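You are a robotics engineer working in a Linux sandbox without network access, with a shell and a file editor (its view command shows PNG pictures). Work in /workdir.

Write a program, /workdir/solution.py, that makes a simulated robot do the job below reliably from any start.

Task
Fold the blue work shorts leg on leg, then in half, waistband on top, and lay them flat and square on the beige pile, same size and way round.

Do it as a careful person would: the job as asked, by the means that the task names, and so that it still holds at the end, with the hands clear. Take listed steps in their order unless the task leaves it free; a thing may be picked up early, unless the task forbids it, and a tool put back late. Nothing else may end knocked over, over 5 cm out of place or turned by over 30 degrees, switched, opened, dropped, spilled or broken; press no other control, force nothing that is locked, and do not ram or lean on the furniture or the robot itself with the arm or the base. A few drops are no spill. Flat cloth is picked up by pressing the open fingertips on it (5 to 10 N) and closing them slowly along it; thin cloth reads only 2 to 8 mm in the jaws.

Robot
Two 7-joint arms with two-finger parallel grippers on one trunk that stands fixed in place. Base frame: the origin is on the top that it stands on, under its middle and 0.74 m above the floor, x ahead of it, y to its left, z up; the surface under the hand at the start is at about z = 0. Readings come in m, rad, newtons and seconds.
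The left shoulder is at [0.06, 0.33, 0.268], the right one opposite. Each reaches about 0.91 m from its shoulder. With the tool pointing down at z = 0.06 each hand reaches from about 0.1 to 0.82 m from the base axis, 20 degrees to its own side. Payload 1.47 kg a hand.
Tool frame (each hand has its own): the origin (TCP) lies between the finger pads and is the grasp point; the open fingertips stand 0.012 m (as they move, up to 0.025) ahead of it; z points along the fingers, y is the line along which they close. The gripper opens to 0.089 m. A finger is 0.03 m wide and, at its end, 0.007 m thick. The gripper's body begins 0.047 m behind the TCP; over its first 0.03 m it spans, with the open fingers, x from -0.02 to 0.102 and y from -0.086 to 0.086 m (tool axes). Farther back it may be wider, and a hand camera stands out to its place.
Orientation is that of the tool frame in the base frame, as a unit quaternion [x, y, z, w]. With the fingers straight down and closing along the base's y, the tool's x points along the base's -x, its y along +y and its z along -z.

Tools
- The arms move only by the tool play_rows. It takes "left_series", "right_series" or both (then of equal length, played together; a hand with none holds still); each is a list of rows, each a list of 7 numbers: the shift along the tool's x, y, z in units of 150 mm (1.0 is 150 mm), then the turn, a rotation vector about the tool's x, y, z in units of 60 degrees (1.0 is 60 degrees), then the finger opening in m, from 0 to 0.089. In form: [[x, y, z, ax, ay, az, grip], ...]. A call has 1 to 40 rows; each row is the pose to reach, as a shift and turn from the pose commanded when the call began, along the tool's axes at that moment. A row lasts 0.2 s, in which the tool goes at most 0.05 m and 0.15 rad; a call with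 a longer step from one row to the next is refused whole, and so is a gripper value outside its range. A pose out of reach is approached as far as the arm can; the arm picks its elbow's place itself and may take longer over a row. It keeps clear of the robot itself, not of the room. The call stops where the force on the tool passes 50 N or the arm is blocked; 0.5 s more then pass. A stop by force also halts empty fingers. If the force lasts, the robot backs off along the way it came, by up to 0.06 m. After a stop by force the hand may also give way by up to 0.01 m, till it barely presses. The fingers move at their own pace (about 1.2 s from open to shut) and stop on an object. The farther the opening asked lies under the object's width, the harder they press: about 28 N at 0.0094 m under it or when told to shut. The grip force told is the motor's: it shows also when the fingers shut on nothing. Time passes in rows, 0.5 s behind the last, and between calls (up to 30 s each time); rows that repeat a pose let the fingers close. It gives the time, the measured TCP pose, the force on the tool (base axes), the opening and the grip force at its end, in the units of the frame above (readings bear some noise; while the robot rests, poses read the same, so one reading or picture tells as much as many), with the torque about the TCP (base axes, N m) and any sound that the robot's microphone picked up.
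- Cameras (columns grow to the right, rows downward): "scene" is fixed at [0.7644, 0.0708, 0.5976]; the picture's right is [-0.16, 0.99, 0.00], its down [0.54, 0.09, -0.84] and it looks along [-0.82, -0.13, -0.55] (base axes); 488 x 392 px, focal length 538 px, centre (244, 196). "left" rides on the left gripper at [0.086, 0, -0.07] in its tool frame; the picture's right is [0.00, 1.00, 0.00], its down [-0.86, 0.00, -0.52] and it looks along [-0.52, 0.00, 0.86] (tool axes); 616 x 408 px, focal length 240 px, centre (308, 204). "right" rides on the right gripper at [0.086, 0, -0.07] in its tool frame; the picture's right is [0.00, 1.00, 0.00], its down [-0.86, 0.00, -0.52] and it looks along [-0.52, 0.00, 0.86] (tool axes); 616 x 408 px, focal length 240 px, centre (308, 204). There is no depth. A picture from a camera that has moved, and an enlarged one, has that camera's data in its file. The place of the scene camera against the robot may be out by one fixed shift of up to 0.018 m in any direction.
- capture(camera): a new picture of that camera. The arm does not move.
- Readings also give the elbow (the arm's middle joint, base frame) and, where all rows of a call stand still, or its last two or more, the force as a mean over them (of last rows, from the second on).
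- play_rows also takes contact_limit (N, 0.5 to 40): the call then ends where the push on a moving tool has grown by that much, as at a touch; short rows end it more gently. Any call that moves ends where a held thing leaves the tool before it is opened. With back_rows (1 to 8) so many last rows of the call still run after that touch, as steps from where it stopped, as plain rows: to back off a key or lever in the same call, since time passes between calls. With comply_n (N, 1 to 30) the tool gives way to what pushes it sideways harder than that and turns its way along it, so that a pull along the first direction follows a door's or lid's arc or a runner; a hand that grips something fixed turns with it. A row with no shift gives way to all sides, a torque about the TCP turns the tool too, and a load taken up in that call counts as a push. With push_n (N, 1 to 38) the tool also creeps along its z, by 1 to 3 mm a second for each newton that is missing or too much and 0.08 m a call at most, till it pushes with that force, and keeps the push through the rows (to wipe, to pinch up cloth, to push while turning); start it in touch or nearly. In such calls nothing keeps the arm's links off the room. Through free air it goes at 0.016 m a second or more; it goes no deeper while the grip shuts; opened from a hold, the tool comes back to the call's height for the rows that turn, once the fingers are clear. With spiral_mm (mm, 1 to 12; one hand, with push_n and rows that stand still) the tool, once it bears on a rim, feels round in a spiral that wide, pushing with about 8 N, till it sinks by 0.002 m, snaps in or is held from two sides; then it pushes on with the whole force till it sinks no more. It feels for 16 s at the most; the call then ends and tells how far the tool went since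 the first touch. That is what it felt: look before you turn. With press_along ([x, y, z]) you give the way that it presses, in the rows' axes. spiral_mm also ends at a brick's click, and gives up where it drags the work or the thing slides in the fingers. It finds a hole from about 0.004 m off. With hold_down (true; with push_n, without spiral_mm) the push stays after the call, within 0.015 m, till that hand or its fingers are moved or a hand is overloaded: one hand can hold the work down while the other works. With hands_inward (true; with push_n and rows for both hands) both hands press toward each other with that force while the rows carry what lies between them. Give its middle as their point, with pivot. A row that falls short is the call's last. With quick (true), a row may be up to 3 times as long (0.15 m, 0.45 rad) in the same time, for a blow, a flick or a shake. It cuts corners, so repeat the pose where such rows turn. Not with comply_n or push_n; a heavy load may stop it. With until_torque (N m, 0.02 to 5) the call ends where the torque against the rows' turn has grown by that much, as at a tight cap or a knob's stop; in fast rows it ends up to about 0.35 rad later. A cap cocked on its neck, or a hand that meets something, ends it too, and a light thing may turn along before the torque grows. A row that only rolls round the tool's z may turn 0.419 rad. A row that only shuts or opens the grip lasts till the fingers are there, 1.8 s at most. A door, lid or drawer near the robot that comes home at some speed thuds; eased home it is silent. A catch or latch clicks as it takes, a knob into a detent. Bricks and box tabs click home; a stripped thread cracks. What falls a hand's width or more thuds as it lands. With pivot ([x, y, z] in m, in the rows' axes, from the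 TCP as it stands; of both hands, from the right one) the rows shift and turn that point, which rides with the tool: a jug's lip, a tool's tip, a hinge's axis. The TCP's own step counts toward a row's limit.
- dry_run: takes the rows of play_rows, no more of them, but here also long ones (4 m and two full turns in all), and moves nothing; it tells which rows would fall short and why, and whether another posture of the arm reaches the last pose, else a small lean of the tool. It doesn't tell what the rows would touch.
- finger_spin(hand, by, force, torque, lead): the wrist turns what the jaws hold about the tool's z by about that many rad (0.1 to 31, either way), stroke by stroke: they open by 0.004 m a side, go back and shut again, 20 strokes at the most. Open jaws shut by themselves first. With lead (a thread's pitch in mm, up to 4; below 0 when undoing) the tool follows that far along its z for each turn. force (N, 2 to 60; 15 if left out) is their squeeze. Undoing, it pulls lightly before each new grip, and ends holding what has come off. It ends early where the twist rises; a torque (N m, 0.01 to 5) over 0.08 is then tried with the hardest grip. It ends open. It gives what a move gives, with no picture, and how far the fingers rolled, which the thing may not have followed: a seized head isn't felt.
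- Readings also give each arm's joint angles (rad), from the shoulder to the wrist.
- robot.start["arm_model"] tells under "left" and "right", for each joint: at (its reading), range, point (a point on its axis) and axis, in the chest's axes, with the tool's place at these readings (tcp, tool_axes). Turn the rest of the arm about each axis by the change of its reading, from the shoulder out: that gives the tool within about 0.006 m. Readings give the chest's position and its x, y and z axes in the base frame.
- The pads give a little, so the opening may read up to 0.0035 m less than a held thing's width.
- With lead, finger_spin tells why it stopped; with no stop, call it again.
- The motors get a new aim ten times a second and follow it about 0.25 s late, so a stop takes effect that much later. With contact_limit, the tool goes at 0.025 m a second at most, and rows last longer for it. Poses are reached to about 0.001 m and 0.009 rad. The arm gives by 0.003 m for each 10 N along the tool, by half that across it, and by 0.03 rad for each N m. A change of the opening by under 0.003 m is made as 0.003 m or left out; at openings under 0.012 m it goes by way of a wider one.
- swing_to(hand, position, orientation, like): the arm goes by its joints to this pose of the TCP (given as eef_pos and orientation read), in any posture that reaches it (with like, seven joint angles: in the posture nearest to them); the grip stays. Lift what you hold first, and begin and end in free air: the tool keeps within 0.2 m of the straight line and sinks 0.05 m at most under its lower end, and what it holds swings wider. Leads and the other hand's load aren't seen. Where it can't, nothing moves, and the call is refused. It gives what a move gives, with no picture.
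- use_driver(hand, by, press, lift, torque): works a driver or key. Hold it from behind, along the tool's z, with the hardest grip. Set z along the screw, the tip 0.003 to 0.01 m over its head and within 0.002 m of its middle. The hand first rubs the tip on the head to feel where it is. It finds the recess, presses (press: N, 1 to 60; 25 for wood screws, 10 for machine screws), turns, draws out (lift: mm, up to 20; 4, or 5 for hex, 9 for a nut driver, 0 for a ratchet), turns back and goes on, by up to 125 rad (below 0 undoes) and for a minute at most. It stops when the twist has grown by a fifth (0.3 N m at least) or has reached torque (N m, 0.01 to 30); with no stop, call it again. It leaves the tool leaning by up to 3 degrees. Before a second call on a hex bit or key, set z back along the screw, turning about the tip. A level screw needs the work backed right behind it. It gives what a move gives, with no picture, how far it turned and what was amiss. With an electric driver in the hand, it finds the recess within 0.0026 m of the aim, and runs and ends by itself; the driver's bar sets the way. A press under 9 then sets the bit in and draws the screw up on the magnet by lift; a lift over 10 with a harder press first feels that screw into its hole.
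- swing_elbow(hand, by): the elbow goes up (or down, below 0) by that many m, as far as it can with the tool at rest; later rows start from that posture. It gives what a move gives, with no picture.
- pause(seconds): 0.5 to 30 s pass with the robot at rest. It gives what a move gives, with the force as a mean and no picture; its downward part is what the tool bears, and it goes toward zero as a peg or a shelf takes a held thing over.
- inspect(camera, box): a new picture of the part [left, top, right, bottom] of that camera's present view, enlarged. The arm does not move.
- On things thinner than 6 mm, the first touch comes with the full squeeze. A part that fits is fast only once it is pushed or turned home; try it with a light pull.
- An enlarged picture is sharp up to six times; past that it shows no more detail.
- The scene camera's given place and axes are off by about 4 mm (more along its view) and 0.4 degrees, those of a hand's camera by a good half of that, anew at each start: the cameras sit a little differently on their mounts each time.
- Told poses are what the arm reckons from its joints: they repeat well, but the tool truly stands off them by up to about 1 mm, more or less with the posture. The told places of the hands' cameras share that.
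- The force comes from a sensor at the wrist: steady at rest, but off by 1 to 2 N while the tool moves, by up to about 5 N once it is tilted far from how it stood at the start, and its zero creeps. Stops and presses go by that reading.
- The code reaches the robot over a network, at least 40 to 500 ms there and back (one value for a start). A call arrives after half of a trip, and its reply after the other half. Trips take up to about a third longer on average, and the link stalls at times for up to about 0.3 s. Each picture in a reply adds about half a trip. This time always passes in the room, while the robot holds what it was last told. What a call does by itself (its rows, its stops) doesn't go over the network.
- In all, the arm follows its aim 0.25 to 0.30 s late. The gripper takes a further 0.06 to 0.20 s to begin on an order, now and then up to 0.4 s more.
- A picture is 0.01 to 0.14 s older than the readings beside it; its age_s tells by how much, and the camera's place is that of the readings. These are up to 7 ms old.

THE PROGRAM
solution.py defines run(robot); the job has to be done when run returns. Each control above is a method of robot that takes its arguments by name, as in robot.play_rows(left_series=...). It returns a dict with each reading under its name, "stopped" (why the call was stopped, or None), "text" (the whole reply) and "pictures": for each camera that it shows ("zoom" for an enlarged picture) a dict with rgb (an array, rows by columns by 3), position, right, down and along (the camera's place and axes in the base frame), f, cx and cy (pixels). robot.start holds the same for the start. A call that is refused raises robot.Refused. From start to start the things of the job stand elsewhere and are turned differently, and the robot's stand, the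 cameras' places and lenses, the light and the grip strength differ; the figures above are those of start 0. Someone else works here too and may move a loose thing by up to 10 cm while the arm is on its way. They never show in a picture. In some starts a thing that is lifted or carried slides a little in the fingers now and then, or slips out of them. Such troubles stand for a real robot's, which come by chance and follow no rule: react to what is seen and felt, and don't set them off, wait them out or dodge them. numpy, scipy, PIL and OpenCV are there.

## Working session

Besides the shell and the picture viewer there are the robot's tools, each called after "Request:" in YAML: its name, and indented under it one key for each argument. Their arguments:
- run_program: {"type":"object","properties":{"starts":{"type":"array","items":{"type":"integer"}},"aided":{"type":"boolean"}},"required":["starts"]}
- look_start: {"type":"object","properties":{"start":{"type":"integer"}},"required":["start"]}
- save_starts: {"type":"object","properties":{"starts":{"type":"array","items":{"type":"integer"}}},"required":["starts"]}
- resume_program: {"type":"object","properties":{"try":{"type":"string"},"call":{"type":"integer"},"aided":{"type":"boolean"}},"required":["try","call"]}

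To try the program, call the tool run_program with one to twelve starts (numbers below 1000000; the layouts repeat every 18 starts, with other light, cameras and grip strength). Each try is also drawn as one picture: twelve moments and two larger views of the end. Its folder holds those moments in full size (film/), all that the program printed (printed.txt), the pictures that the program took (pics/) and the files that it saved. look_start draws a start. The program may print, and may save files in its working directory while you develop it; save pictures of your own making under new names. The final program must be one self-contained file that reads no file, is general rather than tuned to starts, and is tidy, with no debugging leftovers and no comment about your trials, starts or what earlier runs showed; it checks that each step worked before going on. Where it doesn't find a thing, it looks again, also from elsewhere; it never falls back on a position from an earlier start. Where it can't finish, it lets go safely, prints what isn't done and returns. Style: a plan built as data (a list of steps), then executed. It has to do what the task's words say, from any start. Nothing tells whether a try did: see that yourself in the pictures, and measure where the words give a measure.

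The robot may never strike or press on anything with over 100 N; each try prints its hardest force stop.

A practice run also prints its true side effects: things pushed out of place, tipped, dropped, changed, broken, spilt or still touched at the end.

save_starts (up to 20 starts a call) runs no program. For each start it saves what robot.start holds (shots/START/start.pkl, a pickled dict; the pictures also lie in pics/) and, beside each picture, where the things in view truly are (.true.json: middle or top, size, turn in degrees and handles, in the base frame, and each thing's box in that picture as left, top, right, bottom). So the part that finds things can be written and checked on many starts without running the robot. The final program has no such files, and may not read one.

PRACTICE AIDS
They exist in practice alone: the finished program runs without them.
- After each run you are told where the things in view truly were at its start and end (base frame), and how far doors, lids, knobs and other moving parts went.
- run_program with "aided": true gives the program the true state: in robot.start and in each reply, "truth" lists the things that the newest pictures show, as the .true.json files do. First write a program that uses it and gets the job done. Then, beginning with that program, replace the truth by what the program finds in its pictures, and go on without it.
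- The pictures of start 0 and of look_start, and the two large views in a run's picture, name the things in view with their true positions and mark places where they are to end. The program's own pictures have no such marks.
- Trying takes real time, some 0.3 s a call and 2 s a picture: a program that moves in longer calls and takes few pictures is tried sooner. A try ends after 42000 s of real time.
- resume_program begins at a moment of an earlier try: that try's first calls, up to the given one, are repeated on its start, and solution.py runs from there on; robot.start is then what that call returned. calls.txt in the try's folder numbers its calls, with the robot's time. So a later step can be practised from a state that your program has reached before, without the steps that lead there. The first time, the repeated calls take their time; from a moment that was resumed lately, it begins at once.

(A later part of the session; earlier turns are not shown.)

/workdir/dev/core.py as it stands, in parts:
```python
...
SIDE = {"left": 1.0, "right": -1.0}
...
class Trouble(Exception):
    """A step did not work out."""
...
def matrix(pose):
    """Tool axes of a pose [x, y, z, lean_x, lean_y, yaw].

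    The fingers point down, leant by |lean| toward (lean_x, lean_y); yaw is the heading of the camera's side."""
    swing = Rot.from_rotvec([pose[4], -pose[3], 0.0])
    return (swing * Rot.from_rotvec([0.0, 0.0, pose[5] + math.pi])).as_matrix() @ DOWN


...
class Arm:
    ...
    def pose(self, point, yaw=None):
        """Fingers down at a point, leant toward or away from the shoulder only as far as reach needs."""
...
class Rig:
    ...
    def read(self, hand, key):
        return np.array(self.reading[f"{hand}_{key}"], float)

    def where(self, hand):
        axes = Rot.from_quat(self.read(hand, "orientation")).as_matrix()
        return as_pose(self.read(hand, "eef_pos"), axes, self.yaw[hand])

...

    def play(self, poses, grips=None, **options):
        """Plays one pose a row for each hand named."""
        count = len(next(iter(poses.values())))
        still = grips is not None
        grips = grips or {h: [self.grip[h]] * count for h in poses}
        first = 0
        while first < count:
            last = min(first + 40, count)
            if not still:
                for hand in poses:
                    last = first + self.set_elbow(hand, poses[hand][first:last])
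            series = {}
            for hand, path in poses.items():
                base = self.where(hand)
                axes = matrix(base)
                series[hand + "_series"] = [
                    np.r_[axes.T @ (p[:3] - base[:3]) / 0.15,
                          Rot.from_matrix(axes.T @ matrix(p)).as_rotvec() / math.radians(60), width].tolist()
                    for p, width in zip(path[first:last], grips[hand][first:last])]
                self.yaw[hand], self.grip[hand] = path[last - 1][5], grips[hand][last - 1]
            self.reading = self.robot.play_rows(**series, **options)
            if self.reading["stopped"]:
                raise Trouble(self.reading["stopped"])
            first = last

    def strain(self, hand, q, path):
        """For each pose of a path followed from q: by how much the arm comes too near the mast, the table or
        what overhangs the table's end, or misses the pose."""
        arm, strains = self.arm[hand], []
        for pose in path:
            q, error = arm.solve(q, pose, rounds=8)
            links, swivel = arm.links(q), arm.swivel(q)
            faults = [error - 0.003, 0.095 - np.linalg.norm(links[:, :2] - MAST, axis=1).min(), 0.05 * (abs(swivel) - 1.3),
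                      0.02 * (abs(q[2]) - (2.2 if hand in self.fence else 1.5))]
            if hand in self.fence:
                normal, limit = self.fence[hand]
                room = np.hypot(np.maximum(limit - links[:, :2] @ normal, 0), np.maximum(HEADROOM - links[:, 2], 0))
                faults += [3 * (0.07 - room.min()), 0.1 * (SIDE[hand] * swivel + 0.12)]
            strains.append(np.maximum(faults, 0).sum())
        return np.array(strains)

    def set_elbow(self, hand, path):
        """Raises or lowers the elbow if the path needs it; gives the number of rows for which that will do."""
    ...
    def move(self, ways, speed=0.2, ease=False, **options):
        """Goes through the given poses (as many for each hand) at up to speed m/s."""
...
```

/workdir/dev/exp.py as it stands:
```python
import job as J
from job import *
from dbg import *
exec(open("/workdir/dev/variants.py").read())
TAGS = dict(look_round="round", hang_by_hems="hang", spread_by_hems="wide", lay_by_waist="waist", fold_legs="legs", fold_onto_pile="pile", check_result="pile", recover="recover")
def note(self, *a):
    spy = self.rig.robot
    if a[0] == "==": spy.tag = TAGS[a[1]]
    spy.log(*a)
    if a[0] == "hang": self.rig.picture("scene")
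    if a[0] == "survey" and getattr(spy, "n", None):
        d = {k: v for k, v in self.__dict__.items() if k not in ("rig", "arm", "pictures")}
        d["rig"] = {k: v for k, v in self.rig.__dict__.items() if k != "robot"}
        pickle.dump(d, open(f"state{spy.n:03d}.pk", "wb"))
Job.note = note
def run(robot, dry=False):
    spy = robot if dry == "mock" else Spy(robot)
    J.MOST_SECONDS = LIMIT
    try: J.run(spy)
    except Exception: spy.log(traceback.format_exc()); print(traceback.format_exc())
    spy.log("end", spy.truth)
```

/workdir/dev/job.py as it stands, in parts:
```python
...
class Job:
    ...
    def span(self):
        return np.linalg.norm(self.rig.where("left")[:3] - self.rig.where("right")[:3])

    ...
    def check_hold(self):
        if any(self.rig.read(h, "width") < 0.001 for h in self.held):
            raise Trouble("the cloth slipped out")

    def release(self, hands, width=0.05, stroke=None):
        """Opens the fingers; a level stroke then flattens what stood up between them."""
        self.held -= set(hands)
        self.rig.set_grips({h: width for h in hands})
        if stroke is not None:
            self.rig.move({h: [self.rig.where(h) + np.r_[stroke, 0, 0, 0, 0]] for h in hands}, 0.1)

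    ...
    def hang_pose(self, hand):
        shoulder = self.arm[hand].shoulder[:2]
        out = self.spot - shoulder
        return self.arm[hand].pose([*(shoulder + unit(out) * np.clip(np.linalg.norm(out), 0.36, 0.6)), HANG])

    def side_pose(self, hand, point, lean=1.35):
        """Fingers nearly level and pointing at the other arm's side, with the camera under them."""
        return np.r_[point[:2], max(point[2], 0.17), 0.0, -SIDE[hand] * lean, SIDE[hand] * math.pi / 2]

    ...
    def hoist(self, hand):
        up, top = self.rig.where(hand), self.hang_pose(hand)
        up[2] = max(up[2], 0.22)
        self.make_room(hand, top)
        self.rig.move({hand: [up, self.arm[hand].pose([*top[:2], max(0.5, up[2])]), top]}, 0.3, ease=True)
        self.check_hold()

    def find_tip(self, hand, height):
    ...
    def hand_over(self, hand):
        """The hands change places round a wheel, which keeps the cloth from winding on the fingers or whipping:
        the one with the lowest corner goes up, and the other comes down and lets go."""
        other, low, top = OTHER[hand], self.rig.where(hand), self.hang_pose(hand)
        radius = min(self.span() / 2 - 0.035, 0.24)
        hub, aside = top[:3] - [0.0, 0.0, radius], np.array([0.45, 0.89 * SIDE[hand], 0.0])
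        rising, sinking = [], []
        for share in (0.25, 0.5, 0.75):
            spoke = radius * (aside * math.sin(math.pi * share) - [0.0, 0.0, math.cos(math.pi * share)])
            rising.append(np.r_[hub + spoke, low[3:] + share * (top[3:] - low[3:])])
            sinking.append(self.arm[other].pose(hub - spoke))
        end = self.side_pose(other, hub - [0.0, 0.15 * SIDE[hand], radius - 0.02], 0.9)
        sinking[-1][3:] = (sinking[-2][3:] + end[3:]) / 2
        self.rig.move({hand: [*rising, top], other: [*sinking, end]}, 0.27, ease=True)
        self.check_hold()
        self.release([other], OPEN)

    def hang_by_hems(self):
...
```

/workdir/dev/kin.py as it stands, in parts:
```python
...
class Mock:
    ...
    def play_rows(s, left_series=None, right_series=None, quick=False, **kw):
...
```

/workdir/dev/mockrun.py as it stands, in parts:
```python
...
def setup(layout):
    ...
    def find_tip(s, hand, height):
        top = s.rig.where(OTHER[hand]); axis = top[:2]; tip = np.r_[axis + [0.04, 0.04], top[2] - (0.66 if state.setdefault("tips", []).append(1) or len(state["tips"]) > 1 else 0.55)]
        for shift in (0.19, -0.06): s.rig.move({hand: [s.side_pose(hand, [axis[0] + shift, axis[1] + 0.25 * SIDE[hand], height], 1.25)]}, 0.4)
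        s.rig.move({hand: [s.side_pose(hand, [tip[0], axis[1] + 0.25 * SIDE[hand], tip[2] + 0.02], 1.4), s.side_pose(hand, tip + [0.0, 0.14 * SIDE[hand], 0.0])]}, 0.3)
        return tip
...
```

```bash
cd /workdir; python3 - <<'E'
s=open('/workdir/dev/job.py').read()
a=s.index("        other, low, top = OTHER[hand], self.rig.where(hand)")
b=s.index("        self.check_hold()\n        self.release([other], OPEN)")
s=s[:a]+'''        other, low, top = OTHER[hand], self.rig.where(hand), self.hang_pose(hand)
        radius = min(self.span() / 2 - 0.035, 0.24)
        first, last = (low[:3] + self.rig.where(other)[:3]) / 2, top[:3] - [0.0, 0.0, radius]
        rising, sinking = [], []
        for share in (0.25, 0.5, 0.75):
            out, down = math.sin(math.pi * share), math.cos(math.pi * share)
            hub = first + share * (last - first) + [0.08 * out, 0.0, 0.0]
            spoke = radius * np.array([0.35 * out, 0.93 * out * SIDE[hand], -down])
            rising.append(np.r_[hub + spoke, low[3:] + share * (top[3:] - low[3:])])
            sinking.append(self.arm[other].pose(hub - spoke))
        end = self.side_pose(other, last - [-0.03, 0.15 * SIDE[hand], radius - 0.02], 0.9)
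        sinking[-1][3:] = (sinking[-2][3:] + end[3:]) / 2
        self.rig.move({hand: [*rising, top], other: [*sinking, end]}, 0.27, ease=True)
'''+s[b:]
open('/workdir/dev/job.py','w').write(s)
s=open('/workdir/dev/mockrun.py').read()
s=s.replace('len(state["tips"]) > 1','len(state["tips"]) > int(__import__("os").environ.get("N", 1))')
open('/workdir/dev/mockrun.py','w').write(s)
E
(N=2 python3 dev/mockrun.py 3 0 14 7 2>&1 | grep  "^hang\|LAY\|^pile\|^\[\|rouble\|^wide") & (N=2 python3 dev/mockrun.py 1 4 2 6 2>&1 | grep  "^hang\|LAY\|^pile\|^\[\|rouble\|^wide" > /tmp/b.txt); wait; cat /tmp/b.txt
```

```text
LAYOUT 3
hang       t 71.0 | l y 0.33 pole0.13 e0.000 v0.54 sw-0.56 -1.6 -0.7  2.2  1.9  2.2  1.2  1.0 | r y 0.59 pole0.27 e0.000 v0.35 sw-0.06  0.2 -0.4 -0.0  1.1 -0.0  1.2  0.0
wide       t 90.2 | l y 0.27 pole0.13 e0.000 v0.26 sw-0.58 -0.0 -0.8  0.4  2.2  0.2  1.4  0.3 | r y 0.59 pole0.23 e0.000 v0.21 sw 0.00  0.3 -0.6  0.0  1.5 -0.1  1.9  0.3
pile       t189.4 | l y 0.32 pole0.16 e0.000 v0.61 sw-0.58 -0.0 -0.8  0.4  2.2  0.2  1.4  0.3 | r y 0.43 pole0.19 e0.000 v0.41 sw 0.00  0.3 -0.6  0.0  1.5 -0.1  1.9  0.3
[('hang', -0.021), ('hang', -0.017), ('hang', 0.015), ('hang', 0.049), ('hang', -0.016), ('hang', -0.016), ('waist', -0.047), ('pile', -0.013), ('pile', -0.035)]
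LAYOUT 0
hang       t 58.6 | l y 0.47 pole0.27 e0.000 v0.35 sw-0.13  0.5 -0.3  0.1  1.1  0.1  1.1 -0.1 | r y 0.42 pole0.23 e0.000 v0.27 sw-0.12 -0.1  0.2  0.8  2.3  1.9  0.9  0.6
wide       t 78.0 | l y 0.42 pole0.30 e0.000 v0.23 sw-0.00  0.7 -0.1  0.0  1.1 -0.2  1.9  0.6 | r y 0.37 pole0.26 e0.000 v0.23 sw-0.00 -0.2 -1.0 -0.0  2.4  0.0  1.5 -0.2
pile       t171.8 | l y 0.38 pole0.16 e0.000 v0.50 sw-0.00  1.0 -0.2  0.0  1.2 -0.2  2.0  0.9 | r y 0.49 pole0.10 e0.001 v0.42 sw-0.00 -0.2 -1.0 -0.0  2.4  0.0  1.5 -0.2
[('pile', -0.105)]
LAYOUT 14
hang       t 58.8 | l y 0.43 pole0.25 e0.000 v0.26 sw-0.04 -0.1 -0.1  0.4  2.6  1.7  1.2  0.7 | r y 0.45 pole0.18 e0.000 v0.50 sw-0.03  0.9 -0.3 -0.0  1.1 -0.0  1.0  0.0
wide       t 78.2 | l y 0.51 pole0.20 e0.000 v0.21 sw-0.00  0.1 -0.3  0.0  2.0 -0.0  1.3  0.1 | r y 0.42 pole0.18 e0.000 v0.22 sw-0.00  1.1  0.0  0.1  1.0 -0.3  2.0  1.0
pile       t173.8 | l y 0.51 pole0.33 e0.000 v0.23 sw-0.00  0.1 -0.3  0.0  2.0 -0.0  1.3  0.1 | r y 0.41 pole0.17 e0.000 v0.44 sw 0.00  1.1 -0.1  0.0  1.1 -0.3  2.0  1.0
[('legs', -0.015)]
LAYOUT 7
hang       t 71.0 | l y 0.28 pole0.13 e0.000 v0.55 sw-0.55 -1.6 -0.7  2.2  1.9  2.2  1.2  1.0 | r y 0.59 pole0.26 e0.000 v0.31 sw 0.20 -0.0 -0.4  0.1  1.1  0.2  1.2 -0.1
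wide       t 90.0 | l y 0.27 pole0.10 e0.000 v0.23 sw-0.58  0.1 -0.7  0.4  2.2  0.2  1.4  0.5 | r y 0.63 pole0.24 e0.000 v0.22 sw 0.00  0.2 -0.6  0.0  1.5 -0.1  1.9  0.2
pile       t199.2 | l y 0.29 pole0.18 e0.000 v0.48 sw-0.58  0.1 -0.7  0.4  2.2  0.2  1.4  0.5 | r y 0.37 pole0.16 e0.000 v0.34 sw 0.00  0.3 -0.6  0.0  1.5 -0.1  1.9  0.3
[('hang', -0.049), ('hang', -0.016), ('hang', -0.017), ('hang', 0.015), ('hang', 0.042), ('hang', -0.017), ('waist', -0.049), ('legs', -0.027), ('legs', -0.027), ('pile', -0.049), ('pile', -0.017), ('pile', -0.031)]
LAYOUT 1
hang       t 58.4 | l y 0.38 pole0.23 e0.000 v0.28 sw-0.00 -0.0 -0.0  0.6  2.5  1.9  1.1  0.6 | r y 0.48 pole0.25 e0.000 v0.40 sw 0.08  0.6 -0.4  0.0  1.1  0.1  1.2 -0.0
wide       t 77.8 | l y 0.35 pole0.23 e0.000 v0.23 sw 0.00 -0.0 -0.7 -0.0  2.3  0.0  1.4 -0.0 | r y 0.47 pole0.30 e0.000 v0.22 sw 0.00  0.7 -0.3  0.0  1.3 -0.2  1.9  0.6
pile       t172.6 | l y 0.47 pole0.22 e0.001 v0.53 sw 0.00 -0.0 -0.7 -0.0  2.3  0.0  1.4 -0.0 | r y 0.44 pole0.14 e0.000 v0.47 sw 0.00  1.0 -0.3  0.0  1.3 -0.2  2.0  0.8
[('legs', 0.008)]
LAYOUT 4
trouble: step too long left 0
hang       t 74.2 | l y 0.45 pole0.16 e0.000 v0.57 sw-0.54 -1.4 -0.6  2.0  2.2  2.2  1.4  0.9 | r y 0.58 pole0.26 e0.000 v0.38 sw 0.01  0.4 -0.4  0.0  1.1  0.0  1.2 -0.0
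wide       t 93.0 | l y 0.26 pole0.17 e0.000 v0.36 sw-0.58 -0.1 -0.8  0.4  2.3  0.2  1.4  0.2 | r y 0.51 pole0.25 e0.000 v0.22 sw 0.00  0.7 -0.5 -0.0  1.5 -0.2  1.9  0.6
pile       t189.8 | l y 0.45 pole0.17 e0.009 v0.68 sw-0.47 -0.8 -0.4  1.6  1.9  0.4  1.3 -0.3 | r y 0.44 pole0.15 e0.000 v0.43 sw-0.43  0.4 -0.8 -0.4  2.6 -0.3  1.3  0.3
[('hang', 0.013), ('hang', -0.022), ('hang', -0.028), ('hang', 0.027), ('hang', -0.009), ('hang', -0.023), ('hang', 0.035), ('hang', -0.032), ('waist', -0.044), ('waist', -0.027), ('pile', 0.093), ('pile', -0.03)]
LAYOUT 2
hang       t 58.8 | l y 0.44 pole0.25 e0.000 v0.26 sw-0.04 -0.1 -0.1  0.3  2.6  1.7  1.3  0.7 | r y 0.45 pole0.14 e0.000 v0.55 sw-0.06  0.9 -0.3 -0.1  1.1 -0.1  1.0  0.0
wide       t 78.2 | l y 0.50 pole0.21 e0.000 v0.21 sw-0.00  0.1 -0.4  0.0  2.1 -0.0  1.3  0.1 | r y 0.42 pole0.19 e0.000 v0.21 sw-0.00  1.1  0.0  0.1  1.0 -0.3  2.0  1.0
pile       t173.6 | l y 0.48 pole0.31 e0.000 v0.23 sw-0.00  0.1 -0.4  0.0  2.1 -0.0  1.3  0.1 | r y 0.42 pole0.17 e0.000 v0.43 sw 0.00  1.1 -0.0  0.0  1.0 -0.3  2.0  1.0
[('legs', 0.005)]
LAYOUT 6
hang       t 64.2 | l y 0.30 pole0.13 e0.000 v0.49 sw-0.66 -1.5 -0.8  2.1  1.8  2.3  1.3  1.0 | r y 0.58 pole0.27 e0.000 v0.32 sw-0.03  0.1 -0.4 -0.0  1.1 -0.0  1.2  0.0
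wide       t 83.4 | l y 0.26 pole0.09 e0.000 v0.21 sw-0.58 -0.1 -0.6  0.6  2.1  0.3  1.4  0.4 | r y 0.63 pole0.25 e0.000 v0.22 sw 0.00  0.2 -0.6 -0.0  1.5 -0.1  1.9  0.2
pile       t187.6 | l y 0.33 pole0.15 e0.000 v0.39 sw-0.58 -0.1 -0.6  0.6  2.1  0.3  1.4  0.4 | r y 0.35 pole0.21 e0.000 v0.33 sw 0.00  0.2 -0.5 -0.0  1.5 -0.0  1.9  0.1
[('hang', -0.055), ('hang', -0.017), ('hang', 0.012), ('waist', -0.055), ('pile', -0.055), ('pile', -0.006), ('pile', -0.036)]
```

```bash
cd /workdir; H=left T=pile S=2 python3 dev/mockrun.py 4 2>&1 | grep "^pile \|place\|round" | sed -n 1,70p
```

```text
    round [0.25 0.01] [0.7 1.1] [0.18 0.11] -0.21366547622476695 1.0 [ 0.34 -0.22] {'left': (array([-0.,  1.]), np.float64(0.48500000000000004))}
    place 0.6487064786277715 [ 0.15 -0.2 ] 0.0
    place 0.4865710687759184 [ 0.25 -0.23] 0.0
    place 0.6487064786277715 [ 0.15 -0.2 ] 0.0
    place 0.4865710687759184 [ 0.25 -0.23] 0.0
round      t  6.0 | l y 0.34 pole0.25 e0.000 v0.00 sw-0.58 -0.1 -0.8  0.4  2.3  0.2  1.4  0.2 | r y 0.39 pole0.20 e0.000 v0.00 sw 0.58 -0.2 -0.6  0.4  1.9  0.2  1.5  0.3
pile       t161.0 | l y 0.45 pole0.18 e0.000 v0.68 sw 1.90 -1.9  1.4  2.8  2.4 -0.5  2.1  2.3 | r y 0.41 pole0.15 e0.000 v0.43 sw-0.00  1.2  0.0  0.1  1.7 -0.0  1.4 -0.0
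pile       t296.2 | l y 0.45 pole0.17 e0.009 v0.68 sw-0.47 -0.8 -0.4  1.6  1.9  0.4  1.3 -0.3 | r y 0.44 pole0.15 e0.000 v0.43 sw-0.43  0.4 -0.8 -0.4  2.6 -0.3  1.3  0.3
pile 149.2 tcp[0.39 0.14 0.29] el[-0.06  0.26  0.53] wr[0.28 0.16 0.52] y 0.00 sw-0.53 q[-0.3 -0.6  0.7  2.3  0.4  1.2  0.7] e0.000
pile 149.6 tcp[0.44 0.08 0.19] el[0.05 0.26 0.56] wr[0.35 0.11 0.44] y 0.29 sw-0.24 q[-0.7 -0.2  1.3  2.2  0.2  0.9  1.5] e0.000
pile 150.0 tcp[0.49 0.02 0.1 ] el[0.11 0.14 0.49] wr[0.41 0.04 0.35] y 0.00 sw-0.51 q[-1.6 -0.6  2.1  2.   0.6  1.   1.8] e0.000
pile 151.2 tcp[0.49 0.02 0.06] el[0.12 0.13 0.48] wr[0.41 0.03 0.3 ] y 0.00 sw-0.53 q[-1.7 -0.7  2.2  2.   0.7  0.9  1.7] e0.000
pile 152.4 tcp[0.49 0.02 0.04] el[0.13 0.12 0.47] wr[0.41 0.03 0.28] y 0.00 sw-0.53 q[-1.7 -0.7  2.2  2.   0.7  0.8  1.7] e0.000
pile 152.8 tcp[0.49 0.02 0.04] el[0.13 0.12 0.47] wr[0.41 0.03 0.28] y 0.00 sw-0.53 q[-1.7 -0.7  2.2  2.   0.7  0.8  1.7] e0.000
pile 153.2 tcp[0.49 0.02 0.04] el[0.13 0.12 0.47] wr[0.41 0.03 0.28] y 0.00 sw-0.53 q[-1.7 -0.7  2.2  2.   0.7  0.8  1.7] e0.000
pile 154.4 tcp[0.49 0.02 0.07] el[0.12 0.13 0.48] wr[0.41 0.04 0.31] y 0.00 sw-0.52 q[-1.7 -0.7  2.2  2.   0.7  0.9  1.7] e0.000
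pile 154.8 tcp[0.49 0.02 0.12] el[0.11 0.15 0.5 ] wr[0.41 0.04 0.37] y 0.00 sw-0.49 q[-1.6 -0.6  2.1  1.9  0.6  1.   1.8] e0.000
pile 155.2 tcp[0.49 0.02 0.18] el[0.1  0.17 0.52] wr[0.41 0.04 0.43] y 0.00 sw-0.46 q[-1.5 -0.5  2.   1.9  0.5  1.1  1.9] e0.000
pile 155.6 tcp[0.49 0.02 0.24] el[0.1  0.19 0.53] wr[0.42 0.05 0.49] y 0.21 sw-0.43 q[-1.5 -0.4  1.9  1.8  0.4  1.3  1.9] e0.000
pile 156.0 tcp[0.49 0.02 0.3 ] el[0.1  0.2  0.53] wr[0.42 0.05 0.55] y 0.22 sw-0.43 q[-1.5 -0.4  1.9  1.6  0.4  1.4  1.9] e0.000
pile 156.4 tcp[0.49 0.02 0.35] el[0.11 0.2  0.53] wr[0.42 0.05 0.6 ] y 0.22 sw-0.46 q[-1.5 -0.4  1.9  1.5  0.4  1.5  1.9] e0.000
pile 157.6 tcp[0.48 0.03 0.36] el[0.1  0.21 0.54] wr[0.41 0.06 0.61] y 0.23 sw-0.42 q[-1.5 -0.3  1.9  1.5  0.3  1.6  2. ] e0.000
pile 158.0 tcp[0.45 0.07 0.36] el[0.12 0.32 0.56] wr[0.39 0.11 0.6 ] y 0.35 sw 0.13 q[-1.1  0.1  1.7  1.7 -0.1  1.5  2.2] e0.000
pile 158.4 tcp[0.42 0.11 0.36] el[0.13 0.41 0.55] wr[0.37 0.17 0.6 ] y 0.44 sw 0.52 q[-1.3  0.4  2.1  1.9 -0.4  1.5  2.4] e0.000
pile 158.8 tcp[0.38 0.15 0.36] el[0.11 0.47 0.52] wr[0.34 0.21 0.6 ] y 0.43 sw 0.71 q[-1.5  0.6  2.3  2.  -0.5  1.6  2.4] e0.000
pile 159.2 tcp[0.35 0.19 0.35] el[0.09 0.52 0.5 ] wr[0.31 0.26 0.6 ] y 0.39 sw 0.88 q[-1.6  0.8  2.4  2.1 -0.5  1.7  2.5] e0.000
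pile 159.6 tcp[0.32 0.24 0.35] el[0.07 0.55 0.47] wr[0.27 0.3  0.6 ] y 0.38 sw 1.05 q[-1.7  1.   2.5  2.2 -0.5  1.8  2.4] e0.000
pile 160.0 tcp[0.28 0.28 0.35] el[0.04 0.58 0.43] wr[0.24 0.34 0.6 ] y 0.42 sw 1.27 q[-1.7  1.1  2.6  2.3 -0.5  1.9  2.4] e0.000
pile 160.4 tcp[0.25 0.32 0.35] el[0.02 0.6  0.39] wr[0.2  0.38 0.6 ] y 0.42 sw 1.55 q[-1.8  1.3  2.7  2.4 -0.5  2.   2.4] e0.000
pile 160.8 tcp[0.22 0.36 0.35] el[-0.01  0.61  0.36] wr[0.17 0.42 0.6 ] y 0.45 sw 1.84 q[-1.9  1.4  2.7  2.4 -0.5  2.1  2.3] e0.000
pile 273.8 tcp[0.39 0.14 0.29] el[-0.06  0.26  0.53] wr[0.28 0.16 0.52] y 0.00 sw-0.53 q[-0.3 -0.6  0.7  2.3  0.4  1.2  0.7] e0.000
pile 274.2 tcp[0.44 0.08 0.19] el[0.05 0.26 0.56] wr[0.35 0.11 0.44] y 0.29 sw-0.24 q[-0.7 -0.2  1.3  2.2  0.2  0.9  1.5] e0.000
pile 274.6 tcp[0.49 0.02 0.1 ] el[0.11 0.14 0.49] wr[0.41 0.04 0.35] y 0.00 sw-0.51 q[-1.6 -0.6  2.1  2.   0.6  1.   1.8] e0.000
pile 275.8 tcp[0.49 0.02 0.06] el[0.12 0.13 0.48] wr[0.41 0.03 0.3 ] y 0.00 sw-0.53 q[-1.7 -0.7  2.2  2.   0.7  0.9  1.7] e0.000
pile 277.0 tcp[0.49 0.02 0.04] el[0.13 0.12 0.47] wr[0.41 0.03 0.28] y 0.00 sw-0.53 q[-1.7 -0.7  2.2  2.   0.7  0.8  1.7] e0.000
pile 277.4 tcp[0.49 0.02 0.04] el[0.13 0.12 0.47] wr[0.41 0.03 0.28] y 0.00 sw-0.53 q[-1.7 -0.7  2.2  2.   0.7  0.8  1.7] e0.000
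pile 277.8 tcp[0.49 0.02 0.04] el[0.13 0.12 0.47] wr[0.41 0.03 0.28] y 0.00 sw-0.53 q[-1.7 -0.7  2.2  2.   0.7  0.8  1.7] e0.000
pile 279.0 tcp[0.49 0.02 0.07] el[0.12 0.13 0.48] wr[0.41 0.04 0.31] y 0.00 sw-0.52 q[-1.7 -0.7  2.2  2.   0.7  0.9  1.7] e0.000
pile 279.4 tcp[0.49 0.02 0.12] el[0.11 0.15 0.5 ] wr[0.41 0.04 0.37] y 0.00 sw-0.49 q[-1.6 -0.6  2.1  1.9  0.6  1.   1.8] e0.000
pile 279.8 tcp[0.49 0.02 0.18] el[0.1  0.17 0.52] wr[0.41 0.04 0.43] y 0.00 sw-0.46 q[-1.5 -0.5  2.   1.9  0.5  1.1  1.9] e0.000
pile 280.2 tcp[0.49 0.02 0.24] el[0.1  0.19 0.53] wr[0.42 0.05 0.49] y 0.21 sw-0.43 q[-1.5 -0.4  1.9  1.8  0.4  1.3  1.9] e0.000
pile 280.6 tcp[0.49 0.02 0.3 ] el[0.1  0.2  0.53] wr[0.42 0.05 0.55] y 0.22 sw-0.43 q[-1.5 -0.4  1.9  1.6  0.4  1.4  1.9] e0.000
pile 281.0 tcp[0.49 0.02 0.35] el[0.11 0.2  0.53] wr[0.42 0.05 0.6 ] y 0.22 sw-0.46 q[-1.5 -0.4  1.9  1.5  0.4  1.5  1.9] e0.000
pile 282.2 tcp[0.48 0.03 0.36] el[0.1  0.21 0.54] wr[0.41 0.06 0.61] y 0.23 sw-0.42 q[-1.5 -0.3  1.9  1.5  0.3  1.6  2. ] e0.000
pile 282.6 tcp[0.45 0.07 0.36] el[0.12 0.32 0.56] wr[0.39 0.11 0.6 ] y 0.35 sw 0.13 q[-1.1  0.1  1.7  1.7 -0.1  1.5  2.2] e0.000
pile 283.0 tcp[0.42 0.11 0.36] el[0.13 0.41 0.55] wr[0.37 0.17 0.6 ] y 0.44 sw 0.52 q[-1.3  0.4  2.1  1.9 -0.4  1.5  2.4] e0.000
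pile 283.4 tcp[0.38 0.15 0.36] el[0.11 0.47 0.52] wr[0.34 0.21 0.6 ] y 0.43 sw 0.71 q[-1.5  0.6  2.3  2.  -0.5  1.6  2.4] e0.000
pile 283.8 tcp[0.35 0.19 0.35] el[0.09 0.52 0.5 ] wr[0.31 0.26 0.6 ] y 0.39 sw 0.88 q[-1.6  0.8  2.4  2.1 -0.5  1.7  2.5] e0.000
pile 284.2 tcp[0.32 0.24 0.35] el[0.07 0.55 0.47] wr[0.27 0.3  0.6 ] y 0.38 sw 1.05 q[-1.7  1.   2.5  2.2 -0.5  1.8  2.4] e0.000
pile 284.6 tcp[0.28 0.28 0.35] el[0.04 0.58 0.43] wr[0.24 0.34 0.6 ] y 0.42 sw 1.27 q[-1.7  1.1  2.6  2.3 -0.5  1.9  2.4] e0.000
pile 285.0 tcp[0.25 0.32 0.35] el[0.02 0.6  0.39] wr[0.2  0.38 0.6 ] y 0.42 sw 1.55 q[-1.8  1.3  2.7  2.4 -0.5  2.   2.4] e0.000
pile 285.4 tcp[0.22 0.36 0.35] el[-0.01  0.61  0.36] wr[0.17 0.42 0.6 ] y 0.45 sw 1.84 q[-1.9  1.4  2.7  2.4 -0.5  2.1  2.3] e0.000
pile 288.6 tcp[0.22 0.31 0.34] el[-0.17  0.38  0.45] wr[0.15 0.34 0.58] y 0.35 sw 0.29 q[-3.   1.1  3.1  2.5  0.   1.8  1.1] e0.007
pile 289.0 tcp[0.24 0.26 0.31] el[-0.15  0.43  0.46] wr[0.17 0.31 0.56] y 0.33 sw 0.21 q[-2.7  1.   3.1  2.6  0.   1.6  1.1] e0.007
pile 289.4 tcp[0.25 0.21 0.29] el[-0.1   0.45  0.48] wr[0.19 0.27 0.53] y 0.00 sw 0.15 q[-2.5  0.9  3.1  2.6 -0.   1.5  1.1] e0.003
pile 289.8 tcp[0.26 0.17 0.27] el[-0.06  0.45  0.51] wr[0.21 0.22 0.51] y 0.00 sw 0.10 q[-2.4  0.8  3.1  2.6 -0.   1.3  0.9] e0.000
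pile 290.2 tcp[0.28 0.12 0.24] el[-0.02  0.43  0.54] wr[0.23 0.18 0.49] y 0.43 sw 0.07 q[-2.3  0.6  3.1  2.5 -0.   1.2  0.8] e0.000
pile 290.6 tcp[0.29 0.07 0.22] el[0.02 0.39 0.56] wr[0.25 0.13 0.47] y 0.42 sw 0.05 q[-2.2  0.4  3.   2.5 -0.   1.1  0.6] e0.000
pile 291.0 tcp[0.31 0.02 0.2 ] el[0.06 0.34 0.57] wr[0.26 0.09 0.44] y 0.38 sw 0.03 q[-2.1  0.2  3.   2.4 -0.   1.   0.4] e0.000
pile 291.4 tcp[ 0.32 -0.02  0.17] el[0.09 0.3  0.56] wr[0.28 0.04 0.42] y 0.34 sw 0.00 q[-2.1  0.   3.   2.2  0.   0.9  0.2] e0.000
pile 291.8 tcp[ 0.34 -0.07  0.15] el[0.11 0.25 0.55] wr[ 0.3  -0.01  0.4 ] y 0.29 sw-0.01 q[-2.1 -0.2  3.1  2.1  0.   0.9 -0. ] e0.000
pile 295.8 tcp[ 0.34 -0.07  0.18] el[0.02 0.19 0.53] wr[ 0.28 -0.03  0.43] y 0.00 sw-0.50 q[-0.9 -0.5  1.7  2.   0.5  1.1 -0.4] e0.000
pile 296.2 tcp[ 0.34 -0.07  0.25] el[0.02 0.21 0.54] wr[ 0.28 -0.02  0.5 ] y 0.24 sw-0.47 q[-0.8 -0.4  1.6  1.9  0.4  1.3 -0.3] e0.000
```

```bash
cd /workdir; python3 - <<'E'
s=open('/workdir/dev/core.py').read()
s=s.replace('''faults += [3 * (0.07 - room.min()), 0.1 * (SIDE[hand] * swivel + 0.12)]''','''faults += [3 * (0.07 - room.min()), 0.1 * (SIDE[hand] * swivel + 0.12), 0.15 * (q[1] + 0.32)]''')
s=s.replace('''        """For each pose of a path followed from q: by how much the arm comes too near the mast, the table or
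        what overhangs the table's end, or misses the pose."""''','''        """For each pose of a path followed from q: by how much the arm misses the pose, or comes too near the mast,
        what overhangs the table's end, or a posture in which its elbow may flip over."""''')
a=s.index("    def play(self"); b=s.index("    def strain(")
s=s[:a]+'''    def play(self, poses, grips=None, **options):
        """Plays one pose a row for each hand named, with the given openings or else with the grips as they are."""
        while True:
            count = min(39, *map(len, poses.values()))
            for hand in poses if grips is None else ():
                count = self.set_elbow(hand, poses[hand][:count])
            series = {}
            for hand, path in poses.items():
                base, widths = self.where(hand), grips[hand] if grips else [self.grip[hand]] * count
                axes = matrix(base)
                series[hand + "_series"] = [
                    [*axes.T @ (p[:3] - base[:3]) / 0.15, *Rot.from_matrix(axes.T @ matrix(p)).as_rotvec() / math.radians(60), width]
                    for p, width in zip(path, widths)]
                self.yaw[hand], self.grip[hand] = path[count - 1][5], widths[-1]
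            self.reading = self.robot.play_rows(**{name: np.array(rows).tolist() for name, rows in series.items()}, **options)
            if self.reading["stopped"]:
                raise Trouble(self.reading["stopped"])
            if count == len(path):
                return
            poses = {h: [(self.where(h) + rest[count]) / 2, *rest[count:]] for h, rest in poses.items()}

'''+s[b:]
open('/workdir/dev/core.py','w').write(s)
E
(N=1 python3 dev/mockrun.py 3 4 5 7 8 9 2>&1 | grep  "^hang\|LAY\|^pile\|^\[\|rouble\|^wide\|^waist\|^legs\|rror") & (N=2 python3 dev/mockrun.py 10 11 13 15 17 6 2>&1 | grep  "^hang\|LAY\|^pile\|^\[\|rouble\|^wide\|^waist\|^legs\|rror" > /tmp/b.txt); wait; cat /tmp/b.txt
```

```text
LAYOUT 3
hang       t 55.2 | l y 0.27 pole0.12 e0.000 v0.59 sw-1.11 -1.0 -0.6  1.3  1.0  1.5  0.7 -0.6 | r y 0.59 pole0.27 e0.000 v0.35 sw-0.14  0.3 -0.3 -0.5  2.7  1.2  1.4  0.7
wide       t 75.2 | l y 0.27 pole0.12 e0.000 v0.22 sw-0.58 -0.0 -0.8  0.4  2.2  0.2  1.4  0.3 | r y 0.59 pole0.25 e0.000 v0.21 sw 0.00  0.3 -0.6  0.0  1.5 -0.1  1.9  0.3
waist      t106.6 | l y 0.28 pole0.09 e0.000 v0.42 sw-0.58 -0.0 -0.8  0.4  2.2  0.2  1.4  0.3 | r y 0.46 pole0.26 e0.000 v0.29 sw 0.00  0.2 -0.5  0.0  1.5 -0.1  1.9  0.2
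legs       t146.0 | l y 0.31 pole0.25 e0.000 v0.15 sw-0.58 -0.0 -0.8  0.4  2.2  0.2  1.4  0.3 | r y 0.41 pole0.23 e0.000 v0.38 sw 0.00  0.3 -0.6  0.0  1.5 -0.1  1.9  0.2
pile       t176.6 | l y 0.29 pole0.13 e0.000 v0.37 sw-0.58 -0.0 -0.8  0.4  2.2  0.2  1.4  0.3 | r y 0.43 pole0.19 e0.000 v0.41 sw 0.00  0.3 -0.6  0.0  1.5 -0.1  1.9  0.3
[('hang', -0.047), ('hang', -0.033), ('hang', -0.024), ('hang', 0.011), ('hang', 0.058), ('waist', -0.047), ('waist', -0.02), ('pile', -0.008), ('pile', -0.03)]
LAYOUT 4
hang       t 51.4 | l y 0.29 pole0.13 e0.000 v0.55 sw-0.96 -1.0 -0.5  1.4  1.0  1.3  0.6 -0.6 | r y 0.58 pole0.26 e0.000 v0.38 sw-0.14  0.5 -0.2 -0.7  2.7  1.2  1.4  0.7
wide       t 70.8 | l y 0.26 pole0.16 e0.000 v0.32 sw-0.58 -0.1 -0.8  0.4  2.3  0.2  1.4  0.2 | r y 0.51 pole0.29 e0.000 v0.22 sw 0.00  0.7 -0.5 -0.0  1.5 -0.2  1.9  0.6
waist      t102.2 | l y 0.27 pole0.10 e0.000 v0.43 sw-0.58 -0.1 -0.8  0.4  2.3  0.2  1.4  0.2 | r y 0.41 pole0.32 e0.000 v0.31 sw 0.00  0.4 -0.4 -0.0  1.4 -0.1  1.9  0.4
legs       t141.8 | l y 0.36 pole0.26 e0.000 v0.18 sw-0.58 -0.1 -0.8  0.4  2.3  0.2  1.4  0.2 | r y 0.41 pole0.23 e0.006 v0.40 sw 0.00  0.5 -0.5 -0.0  1.5 -0.1  1.9  0.4
pile       t171.6 | l y 0.35 pole0.11 e0.000 v0.68 sw-0.58 -0.1 -0.8  0.4  2.3  0.2  1.4  0.2 | r y 0.41 pole0.15 e0.000 v0.43 sw 0.00  0.6 -0.5 -0.0  1.5 -0.2  2.0  0.5
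[('hang', -0.024), ('hang', -0.036), ('hang', 0.053), ('waist', -0.044), ('waist', -0.014), ('pile', -0.017), ('pile', -0.022)]
LAYOUT 5
hang       t 51.4 | l y 0.26 pole0.13 e0.000 v0.51 sw-0.84 -1.0 -0.5  1.5  1.0  1.2  0.5 -0.6 | r y 0.58 pole0.26 e0.000 v0.39 sw-0.15  0.5 -0.2 -0.7  2.7  1.2  1.4  0.7
wide       t 71.0 | l y 0.26 pole0.16 e0.000 v0.26 sw-0.58 -0.2 -0.8  0.4  2.2  0.3  1.4  0.1 | r y 0.53 pole0.29 e0.000 v0.22 sw 0.00  0.6 -0.5 -0.0  1.4 -0.2  1.9  0.5
waist      t102.6 | l y 0.27 pole0.10 e0.000 v0.41 sw-0.58 -0.2 -0.8  0.4  2.2  0.3  1.4  0.1 | r y 0.40 pole0.31 e0.000 v0.30 sw 0.00  0.5 -0.4 -0.0  1.4 -0.1  1.9  0.4
legs       t142.0 | l y 0.35 pole0.26 e0.000 v0.16 sw-0.58 -0.2 -0.8  0.4  2.2  0.3  1.4  0.1 | r y 0.41 pole0.22 e0.007 v0.40 sw 0.00  0.5 -0.5 -0.0  1.5 -0.1  1.9  0.4
pile       t172.4 | l y 0.29 pole0.16 e0.000 v0.61 sw-0.58 -0.2 -0.8  0.4  2.2  0.3  1.4  0.1 | r y 0.42 pole0.20 e0.000 v0.46 sw 0.00  0.5 -0.5 -0.0  1.5 -0.1  1.9  0.4
[('hang', -0.046), ('hang', -0.029), ('hang', 0.053), ('waist', -0.046), ('waist', -0.014), ('pile', -0.02), ('pile', -0.055)]
LAYOUT 7
hang       t 51.2 | l y 0.27 pole0.14 e0.000 v0.54 sw-0.86 -0.9 -0.5  1.4  1.0  1.2  0.5 -0.6 | r y 0.59 pole0.26 e0.000 v0.31 sw-0.07  0.0 -0.2 -0.3  2.7  1.2  1.5  0.6
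wide       t 71.0 | l y 0.27 pole0.09 e0.000 v0.21 sw-0.58  0.1 -0.7  0.4  2.2  0.2  1.4  0.5 | r y 0.63 pole0.25 e0.000 v0.22 sw 0.00  0.2 -0.6  0.0  1.5 -0.1  1.9  0.2
waist      t100.4 | l y 0.29 pole0.11 e0.000 v0.44 sw-0.58  0.1 -0.7  0.4  2.2  0.2  1.4  0.5 | r y 0.48 pole0.23 e0.000 v0.29 sw 0.00  0.2 -0.6  0.0  1.5 -0.0  1.9  0.1
legs       t148.0 | l y 0.29 pole0.24 e0.000 v0.27 sw-0.58  0.1 -0.7  0.4  2.2  0.2  1.4  0.5 | r y 0.42 pole0.23 e0.000 v0.38 sw 0.00  0.2 -0.6  0.0  1.5 -0.1  1.9  0.2
pile       t180.4 | l y 0.28 pole0.18 e0.000 v0.48 sw-0.58  0.1 -0.7  0.4  2.2  0.2  1.4  0.5 | r y 0.37 pole0.16 e0.000 v0.34 sw 0.00  0.3 -0.6  0.0  1.5 -0.1  1.9  0.3
[('hang', -0.049), ('hang', -0.046), ('hang', 0.05), ('waist', -0.049), ('legs', -0.027), ('legs', -0.027), ('pile', -0.049), ('pile', -0.017), ('pile', -0.028)]
LAYOUT 8
hang       t 53.2 | l y 0.33 pole0.13 e0.000 v0.57 sw-1.10 -1.0 -0.6  1.3  1.0  1.5  0.7 -0.6 | r y 0.59 pole0.27 e0.000 v0.32 sw-0.11  0.1 -0.3 -0.4  2.7  1.2  1.5  0.7
wide       t 73.0 | l y 0.28 pole0.11 e0.000 v0.22 sw-0.58  0.2 -0.8  0.4  2.2  0.2  1.4  0.5 | r y 0.60 pole0.25 e0.000 v0.21 sw 0.00  0.3 -0.6  0.0  1.5 -0.1  1.9  0.2
waist      t106.4 | l y 0.29 pole0.09 e0.000 v0.47 sw-0.58  0.2 -0.8  0.4  2.2  0.2  1.4  0.5 | r y 0.45 pole0.26 e0.000 v0.29 sw 0.00  0.3 -0.5  0.0  1.5 -0.1  1.9  0.2
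legs       t150.4 | l y 0.34 pole0.24 e0.000 v0.18 sw-0.58  0.2 -0.8  0.4  2.2  0.2  1.4  0.5 | r y 0.40 pole0.23 e0.008 v0.39 sw 0.00  0.3 -0.5  0.0  1.5 -0.1  1.9  0.3
pile       t181.2 | l y 0.28 pole0.11 e0.000 v0.30 sw-0.58  0.2 -0.8  0.4  2.2  0.2  1.4  0.5 | r y 0.43 pole0.13 e0.000 v0.42 sw 0.00  0.2 -0.6  0.0  1.5 -0.1  1.9  0.2
[('hang', -0.061), ('hang', -0.024), ('hang', 0.012), ('hang', 0.054), ('waist', -0.047), ('waist', -0.015), ('waist', 0.023), ('pile', -0.026), ('pile', -0.024)]
LAYOUT 9
hang       t 53.2 | l y 0.31 pole0.14 e0.000 v0.48 sw-0.98 -1.0 -0.5  1.4  1.0  1.3  0.6 -0.6 | r y 0.58 pole0.27 e0.000 v0.32 sw-0.09  0.1 -0.2 -0.4  2.7  1.2  1.5  0.7
wide       t 73.0 | l y 0.27 pole0.11 e0.000 v0.22 sw-0.58  0.1 -0.7  0.5  2.2  0.2  1.4  0.4 | r y 0.60 pole0.25 e0.000 v0.21 sw 0.00  0.3 -0.6  0.0  1.5 -0.1  1.9  0.2
waist      t102.4 | l y 0.29 pole0.11 e0.000 v0.40 sw-0.58  0.1 -0.7  0.5  2.2  0.2  1.4  0.4 | r y 0.48 pole0.24 e0.000 v0.29 sw 0.00  0.2 -0.5  0.0  1.5 -0.0  1.9  0.1
legs       t146.0 | l y 0.34 pole0.24 e0.000 v0.26 sw-0.58  0.1 -0.7  0.5  2.2  0.2  1.4  0.4 | r y 0.42 pole0.23 e0.000 v0.38 sw 0.00  0.2 -0.6  0.0  1.5 -0.1  1.9  0.2
pile       t178.4 | l y 0.28 pole0.17 e0.000 v0.46 sw-0.58  0.1 -0.7  0.5  2.2  0.2  1.4  0.4 | r y 0.36 pole0.16 e0.000 v0.34 sw 0.00  0.2 -0.6  0.0  1.5 -0.1  1.9  0.2
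[('hang', -0.009), ('hang', -0.037), ('hang', -0.014), ('hang', 0.05), ('waist', -0.049), ('pile', -0.049), ('pile', -0.017), ('pile', -0.028)]
LAYOUT 10
hang       t 68.4 | l y 0.28 pole0.13 e0.000 v0.65 sw-0.41 -1.5 -0.5  2.1  2.1  2.1  1.3  0.8 | r y 0.58 pole0.26 e0.000 v0.37 sw 0.05  0.3 -0.4  0.0  1.1  0.0  1.2 -0.0
wide       t 89.2 | l y 0.26 pole0.13 e0.000 v0.23 sw-0.58 -0.2 -0.8  0.4  2.3  0.2  1.4  0.1 | r y 0.53 pole0.24 e0.000 v0.23 sw 0.00  0.6 -0.5  0.0  1.5 -0.2  1.9  0.5
waist      t120.8 | l y 0.26 pole0.10 e0.000 v0.41 sw-0.58 -0.2 -0.8  0.4  2.3  0.2  1.4  0.1 | r y 0.40 pole0.32 e0.000 v0.31 sw 0.00  0.5 -0.4  0.0  1.4 -0.1  1.9  0.4
legs       t162.2 | l y 0.35 pole0.26 e0.000 v0.17 sw-0.58 -0.2 -0.8  0.4  2.3  0.2  1.4  0.1 | r y 0.41 pole0.22 e0.007 v0.41 sw 0.00  0.5 -0.5  0.0  1.5 -0.1  1.9  0.4
pile       t192.2 | l y 0.37 pole0.12 e0.000 v0.63 sw-0.58 -0.2 -0.8  0.4  2.3  0.2  1.4  0.1 | r y 0.42 pole0.15 e0.000 v0.46 sw 0.00  0.6 -0.5  0.0  1.5 -0.2  2.0  0.5
[('hang', -0.024), ('hang', -0.036), ('hang', 0.054), ('hang', -0.022), ('wide', -0.038), ('waist', -0.044), ('waist', -0.013), ('legs', 0.006), ('pile', -0.021), ('pile', -0.019)]
LAYOUT 11
hang       t 68.0 | l y 0.28 pole0.13 e0.000 v0.64 sw-0.51 -1.5 -0.6  2.1  2.0  2.2  1.3  0.9 | r y 0.58 pole0.26 e0.000 v0.31 sw 0.25  0.0 -0.4  0.1  1.1  0.2  1.2 -0.1
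wide       t 87.2 | l y 0.27 pole0.10 e0.000 v0.24 sw-0.58  0.1 -0.8  0.4  2.3  0.2  1.5  0.4 | r y 0.63 pole0.24 e0.000 v0.22 sw 0.00  0.2 -0.6  0.0  1.5 -0.1  1.9  0.2
waist      t118.6 | l y 0.28 pole0.09 e0.000 v0.47 sw-0.58  0.1 -0.8  0.4  2.3  0.2  1.5  0.4 | r y 0.46 pole0.24 e0.000 v0.29 sw 0.00  0.2 -0.5  0.0  1.5 -0.1  1.9  0.2
legs       t160.0 | l y 0.29 pole0.21 e0.000 v0.22 sw-0.58  0.1 -0.8  0.4  2.3  0.2  1.5  0.4 | r y 0.41 pole0.23 e0.000 v0.38 sw 0.00  0.3 -0.6  0.0  1.5 -0.1  1.9  0.2
pile       t191.6 | l y 0.28 pole0.10 e0.000 v0.29 sw-0.58  0.1 -0.8  0.4  2.3  0.2  1.5  0.4 | r y 0.43 pole0.16 e0.000 v0.41 sw 0.00  0.5 -0.6  0.0  1.5 -0.1  1.9  0.4
[('hang', -0.044), ('hang', -0.035), ('hang', 0.049), ('hang', -0.021), ('waist', -0.044), ('waist', -0.024), ('legs', -0.044), ('pile', -0.024), ('pile', -0.029)]
LAYOUT 13
hang       t 70.4 | l y 0.32 pole0.12 e0.000 v0.56 sw-0.56 -1.6 -0.7  2.2  1.9  2.2  1.2  1.0 | r y 0.58 pole0.26 e0.000 v0.40 sw-0.21  0.4 -0.4 -0.1  1.1 -0.2  1.2  0.1
wide       t 89.4 | l y 0.28 pole0.11 e0.000 v0.23 sw-0.58  0.1 -0.8  0.4  2.2  0.2  1.4  0.5 | r y 0.62 pole0.27 e0.000 v0.22 sw 0.00  0.2 -0.6 -0.0  1.5 -0.1  1.9  0.2
waist      t120.8 | l y 0.28 pole0.09 e0.000 v0.46 sw-0.58  0.1 -0.8  0.4  2.2  0.2  1.4  0.5 | r y 0.48 pole0.23 e0.000 v0.29 sw 0.00  0.2 -0.5 -0.0  1.5 -0.0  1.9  0.1
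legs       t164.4 | l y 0.34 pole0.24 e0.000 v0.28 sw-0.58  0.1 -0.8  0.4  2.2  0.2  1.4  0.5 | r y 0.42 pole0.23 e0.000 v0.38 sw 0.00  0.2 -0.6 -0.0  1.5 -0.1  1.9  0.2
pile       t202.8 | l y 0.33 pole0.18 e0.000 v0.51 sw-0.58  0.1 -0.8  0.4  2.2  0.2  1.4  0.5 | r y 0.36 pole0.15 e0.000 v0.33 sw 0.00  0.2 -0.6 -0.0  1.5 -0.1  1.9  0.2
[('hang', -0.009), ('hang', -0.06), ('hang', -0.023), ('hang', 0.014), ('hang', 0.052), ('waist', -0.048), ('waist', -0.021), ('pile', -0.048), ('pile', -0.018), ('pile', 0.054), ('pile', -0.016), ('pile', -0.049)]
LAYOUT 15
hang       t 70.2 | l y 0.31 pole0.11 e0.000 v0.52 sw-0.77 -1.5 -0.9  2.0  1.9  2.4  1.3  1.1 | r y 0.59 pole0.27 e0.000 v0.30 sw 0.20 -0.1 -0.4  0.1  1.1  0.2  1.2 -0.1
wide       t 89.2 | l y 0.27 pole0.10 e0.000 v0.22 sw-0.58  0.1 -0.7  0.5  2.2  0.2  1.4  0.4 | r y 0.60 pole0.22 e0.000 v0.21 sw 0.00  0.3 -0.6 -0.0  1.5 -0.1  1.9  0.2
waist      t120.6 | l y 0.28 pole0.10 e0.000 v0.40 sw-0.58  0.1 -0.7  0.5  2.2  0.2  1.4  0.4 | r y 0.45 pole0.26 e0.000 v0.29 sw 0.00  0.3 -0.5  0.0  1.5 -0.1  1.9  0.2
legs       t164.6 | l y 0.33 pole0.24 e0.000 v0.17 sw-0.58  0.1 -0.7  0.5  2.2  0.2  1.4  0.4 | r y 0.40 pole0.23 e0.008 v0.39 sw 0.00  0.3 -0.5  0.0  1.5 -0.1  1.9  0.3
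pile       t195.4 | l y 0.28 pole0.10 e0.000 v0.27 sw-0.58  0.1 -0.7  0.5  2.2  0.2  1.4  0.4 | r y 0.43 pole0.14 e0.000 v0.42 sw 0.00  0.2 -0.6 -0.0  1.5 -0.1  1.9  0.2
[('hang', -0.009), ('hang', -0.037), ('hang', -0.014), ('hang', 0.051), ('hang', -0.042), ('waist', -0.049), ('waist', -0.024), ('pile', -0.027), ('pile', -0.028)]
LAYOUT 17
hang       t 70.2 | l y 0.27 pole0.12 e0.000 v0.62 sw-0.53 -1.6 -0.7  2.2  1.9  2.2  1.2  1.0 | r y 0.59 pole0.27 e0.000 v0.36 sw-0.09  0.3 -0.4 -0.0  1.1 -0.1  1.2  0.0
wide       t 89.2 | l y 0.26 pole0.12 e0.000 v0.25 sw-0.58 -0.0 -0.7  0.5  2.2  0.2  1.4  0.3 | r y 0.60 pole0.25 e0.000 v0.22 sw 0.00  0.3 -0.6  0.0  1.5 -0.1  1.9  0.2
waist      t118.6 | l y 0.27 pole0.09 e0.000 v0.37 sw-0.58 -0.0 -0.7  0.5  2.2  0.2  1.4  0.3 | r y 0.49 pole0.23 e0.000 v0.29 sw 0.00  0.2 -0.6  0.0  1.5 -0.0  1.9  0.1
legs       t158.0 | l y 0.32 pole0.25 e0.000 v0.15 sw-0.58 -0.0 -0.7  0.5  2.2  0.2  1.4  0.3 | r y 0.43 pole0.23 e0.000 v0.38 sw 0.00  0.2 -0.6  0.0  1.6 -0.1  2.0  0.2
pile       t188.6 | l y 0.30 pole0.12 e0.000 v0.37 sw-0.58 -0.0 -0.7  0.5  2.2  0.2  1.4  0.3 | r y 0.43 pole0.17 e0.000 v0.40 sw 0.00  0.3 -0.6  0.0  1.5 -0.1  1.9  0.3
[('hang', -0.049), ('hang', -0.034), ('hang', -0.024), ('hang', 0.014), ('hang', 0.056), ('waist', -0.049), ('pile', -0.009), ('pile', -0.059)]
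LAYOUT 6
hang       t 67.2 | l y 0.26 pole0.13 e0.000 v0.50 sw-0.58 -1.6 -0.7  2.2  1.8  2.3  1.2  1.0 | r y 0.58 pole0.27 e0.000 v0.32 sw-0.03  0.1 -0.4 -0.0  1.1 -0.0  1.2  0.0
wide       t 86.4 | l y 0.26 pole0.10 e0.000 v0.22 sw-0.58 -0.1 -0.6  0.6  2.1  0.3  1.4  0.4 | r y 0.63 pole0.25 e0.000 v0.22 sw 0.00  0.2 -0.6 -0.0  1.5 -0.1  1.9  0.2
waist      t115.4 | l y 0.26 pole0.08 e0.000 v0.30 sw-0.58 -0.1 -0.6  0.6  2.1  0.3  1.4  0.4 | r y 0.51 pole0.22 e0.000 v0.29 sw 0.00  0.1 -0.5 -0.0  1.5 -0.0  1.9  0.1
legs       t159.4 | l y 0.32 pole0.22 e0.000 v0.19 sw-0.58 -0.1 -0.6  0.6  2.1  0.3  1.4  0.4 | r y 0.44 pole0.26 e0.000 v0.39 sw 0.00  0.2 -0.6 -0.0  1.5 -0.0  1.9  0.1
pile       t188.6 | l y 0.26 pole0.15 e0.000 v0.35 sw-0.58 -0.1 -0.6  0.6  2.1  0.3  1.4  0.4 | r y 0.35 pole0.21 e0.000 v0.33 sw 0.00  0.2 -0.5 -0.0  1.5 -0.0  1.9  0.1
[('hang', -0.055), ('hang', -0.017), ('hang', 0.051), ('hang', -0.009), ('waist', -0.055), ('pile', -0.055), ('pile', -0.019)]
```

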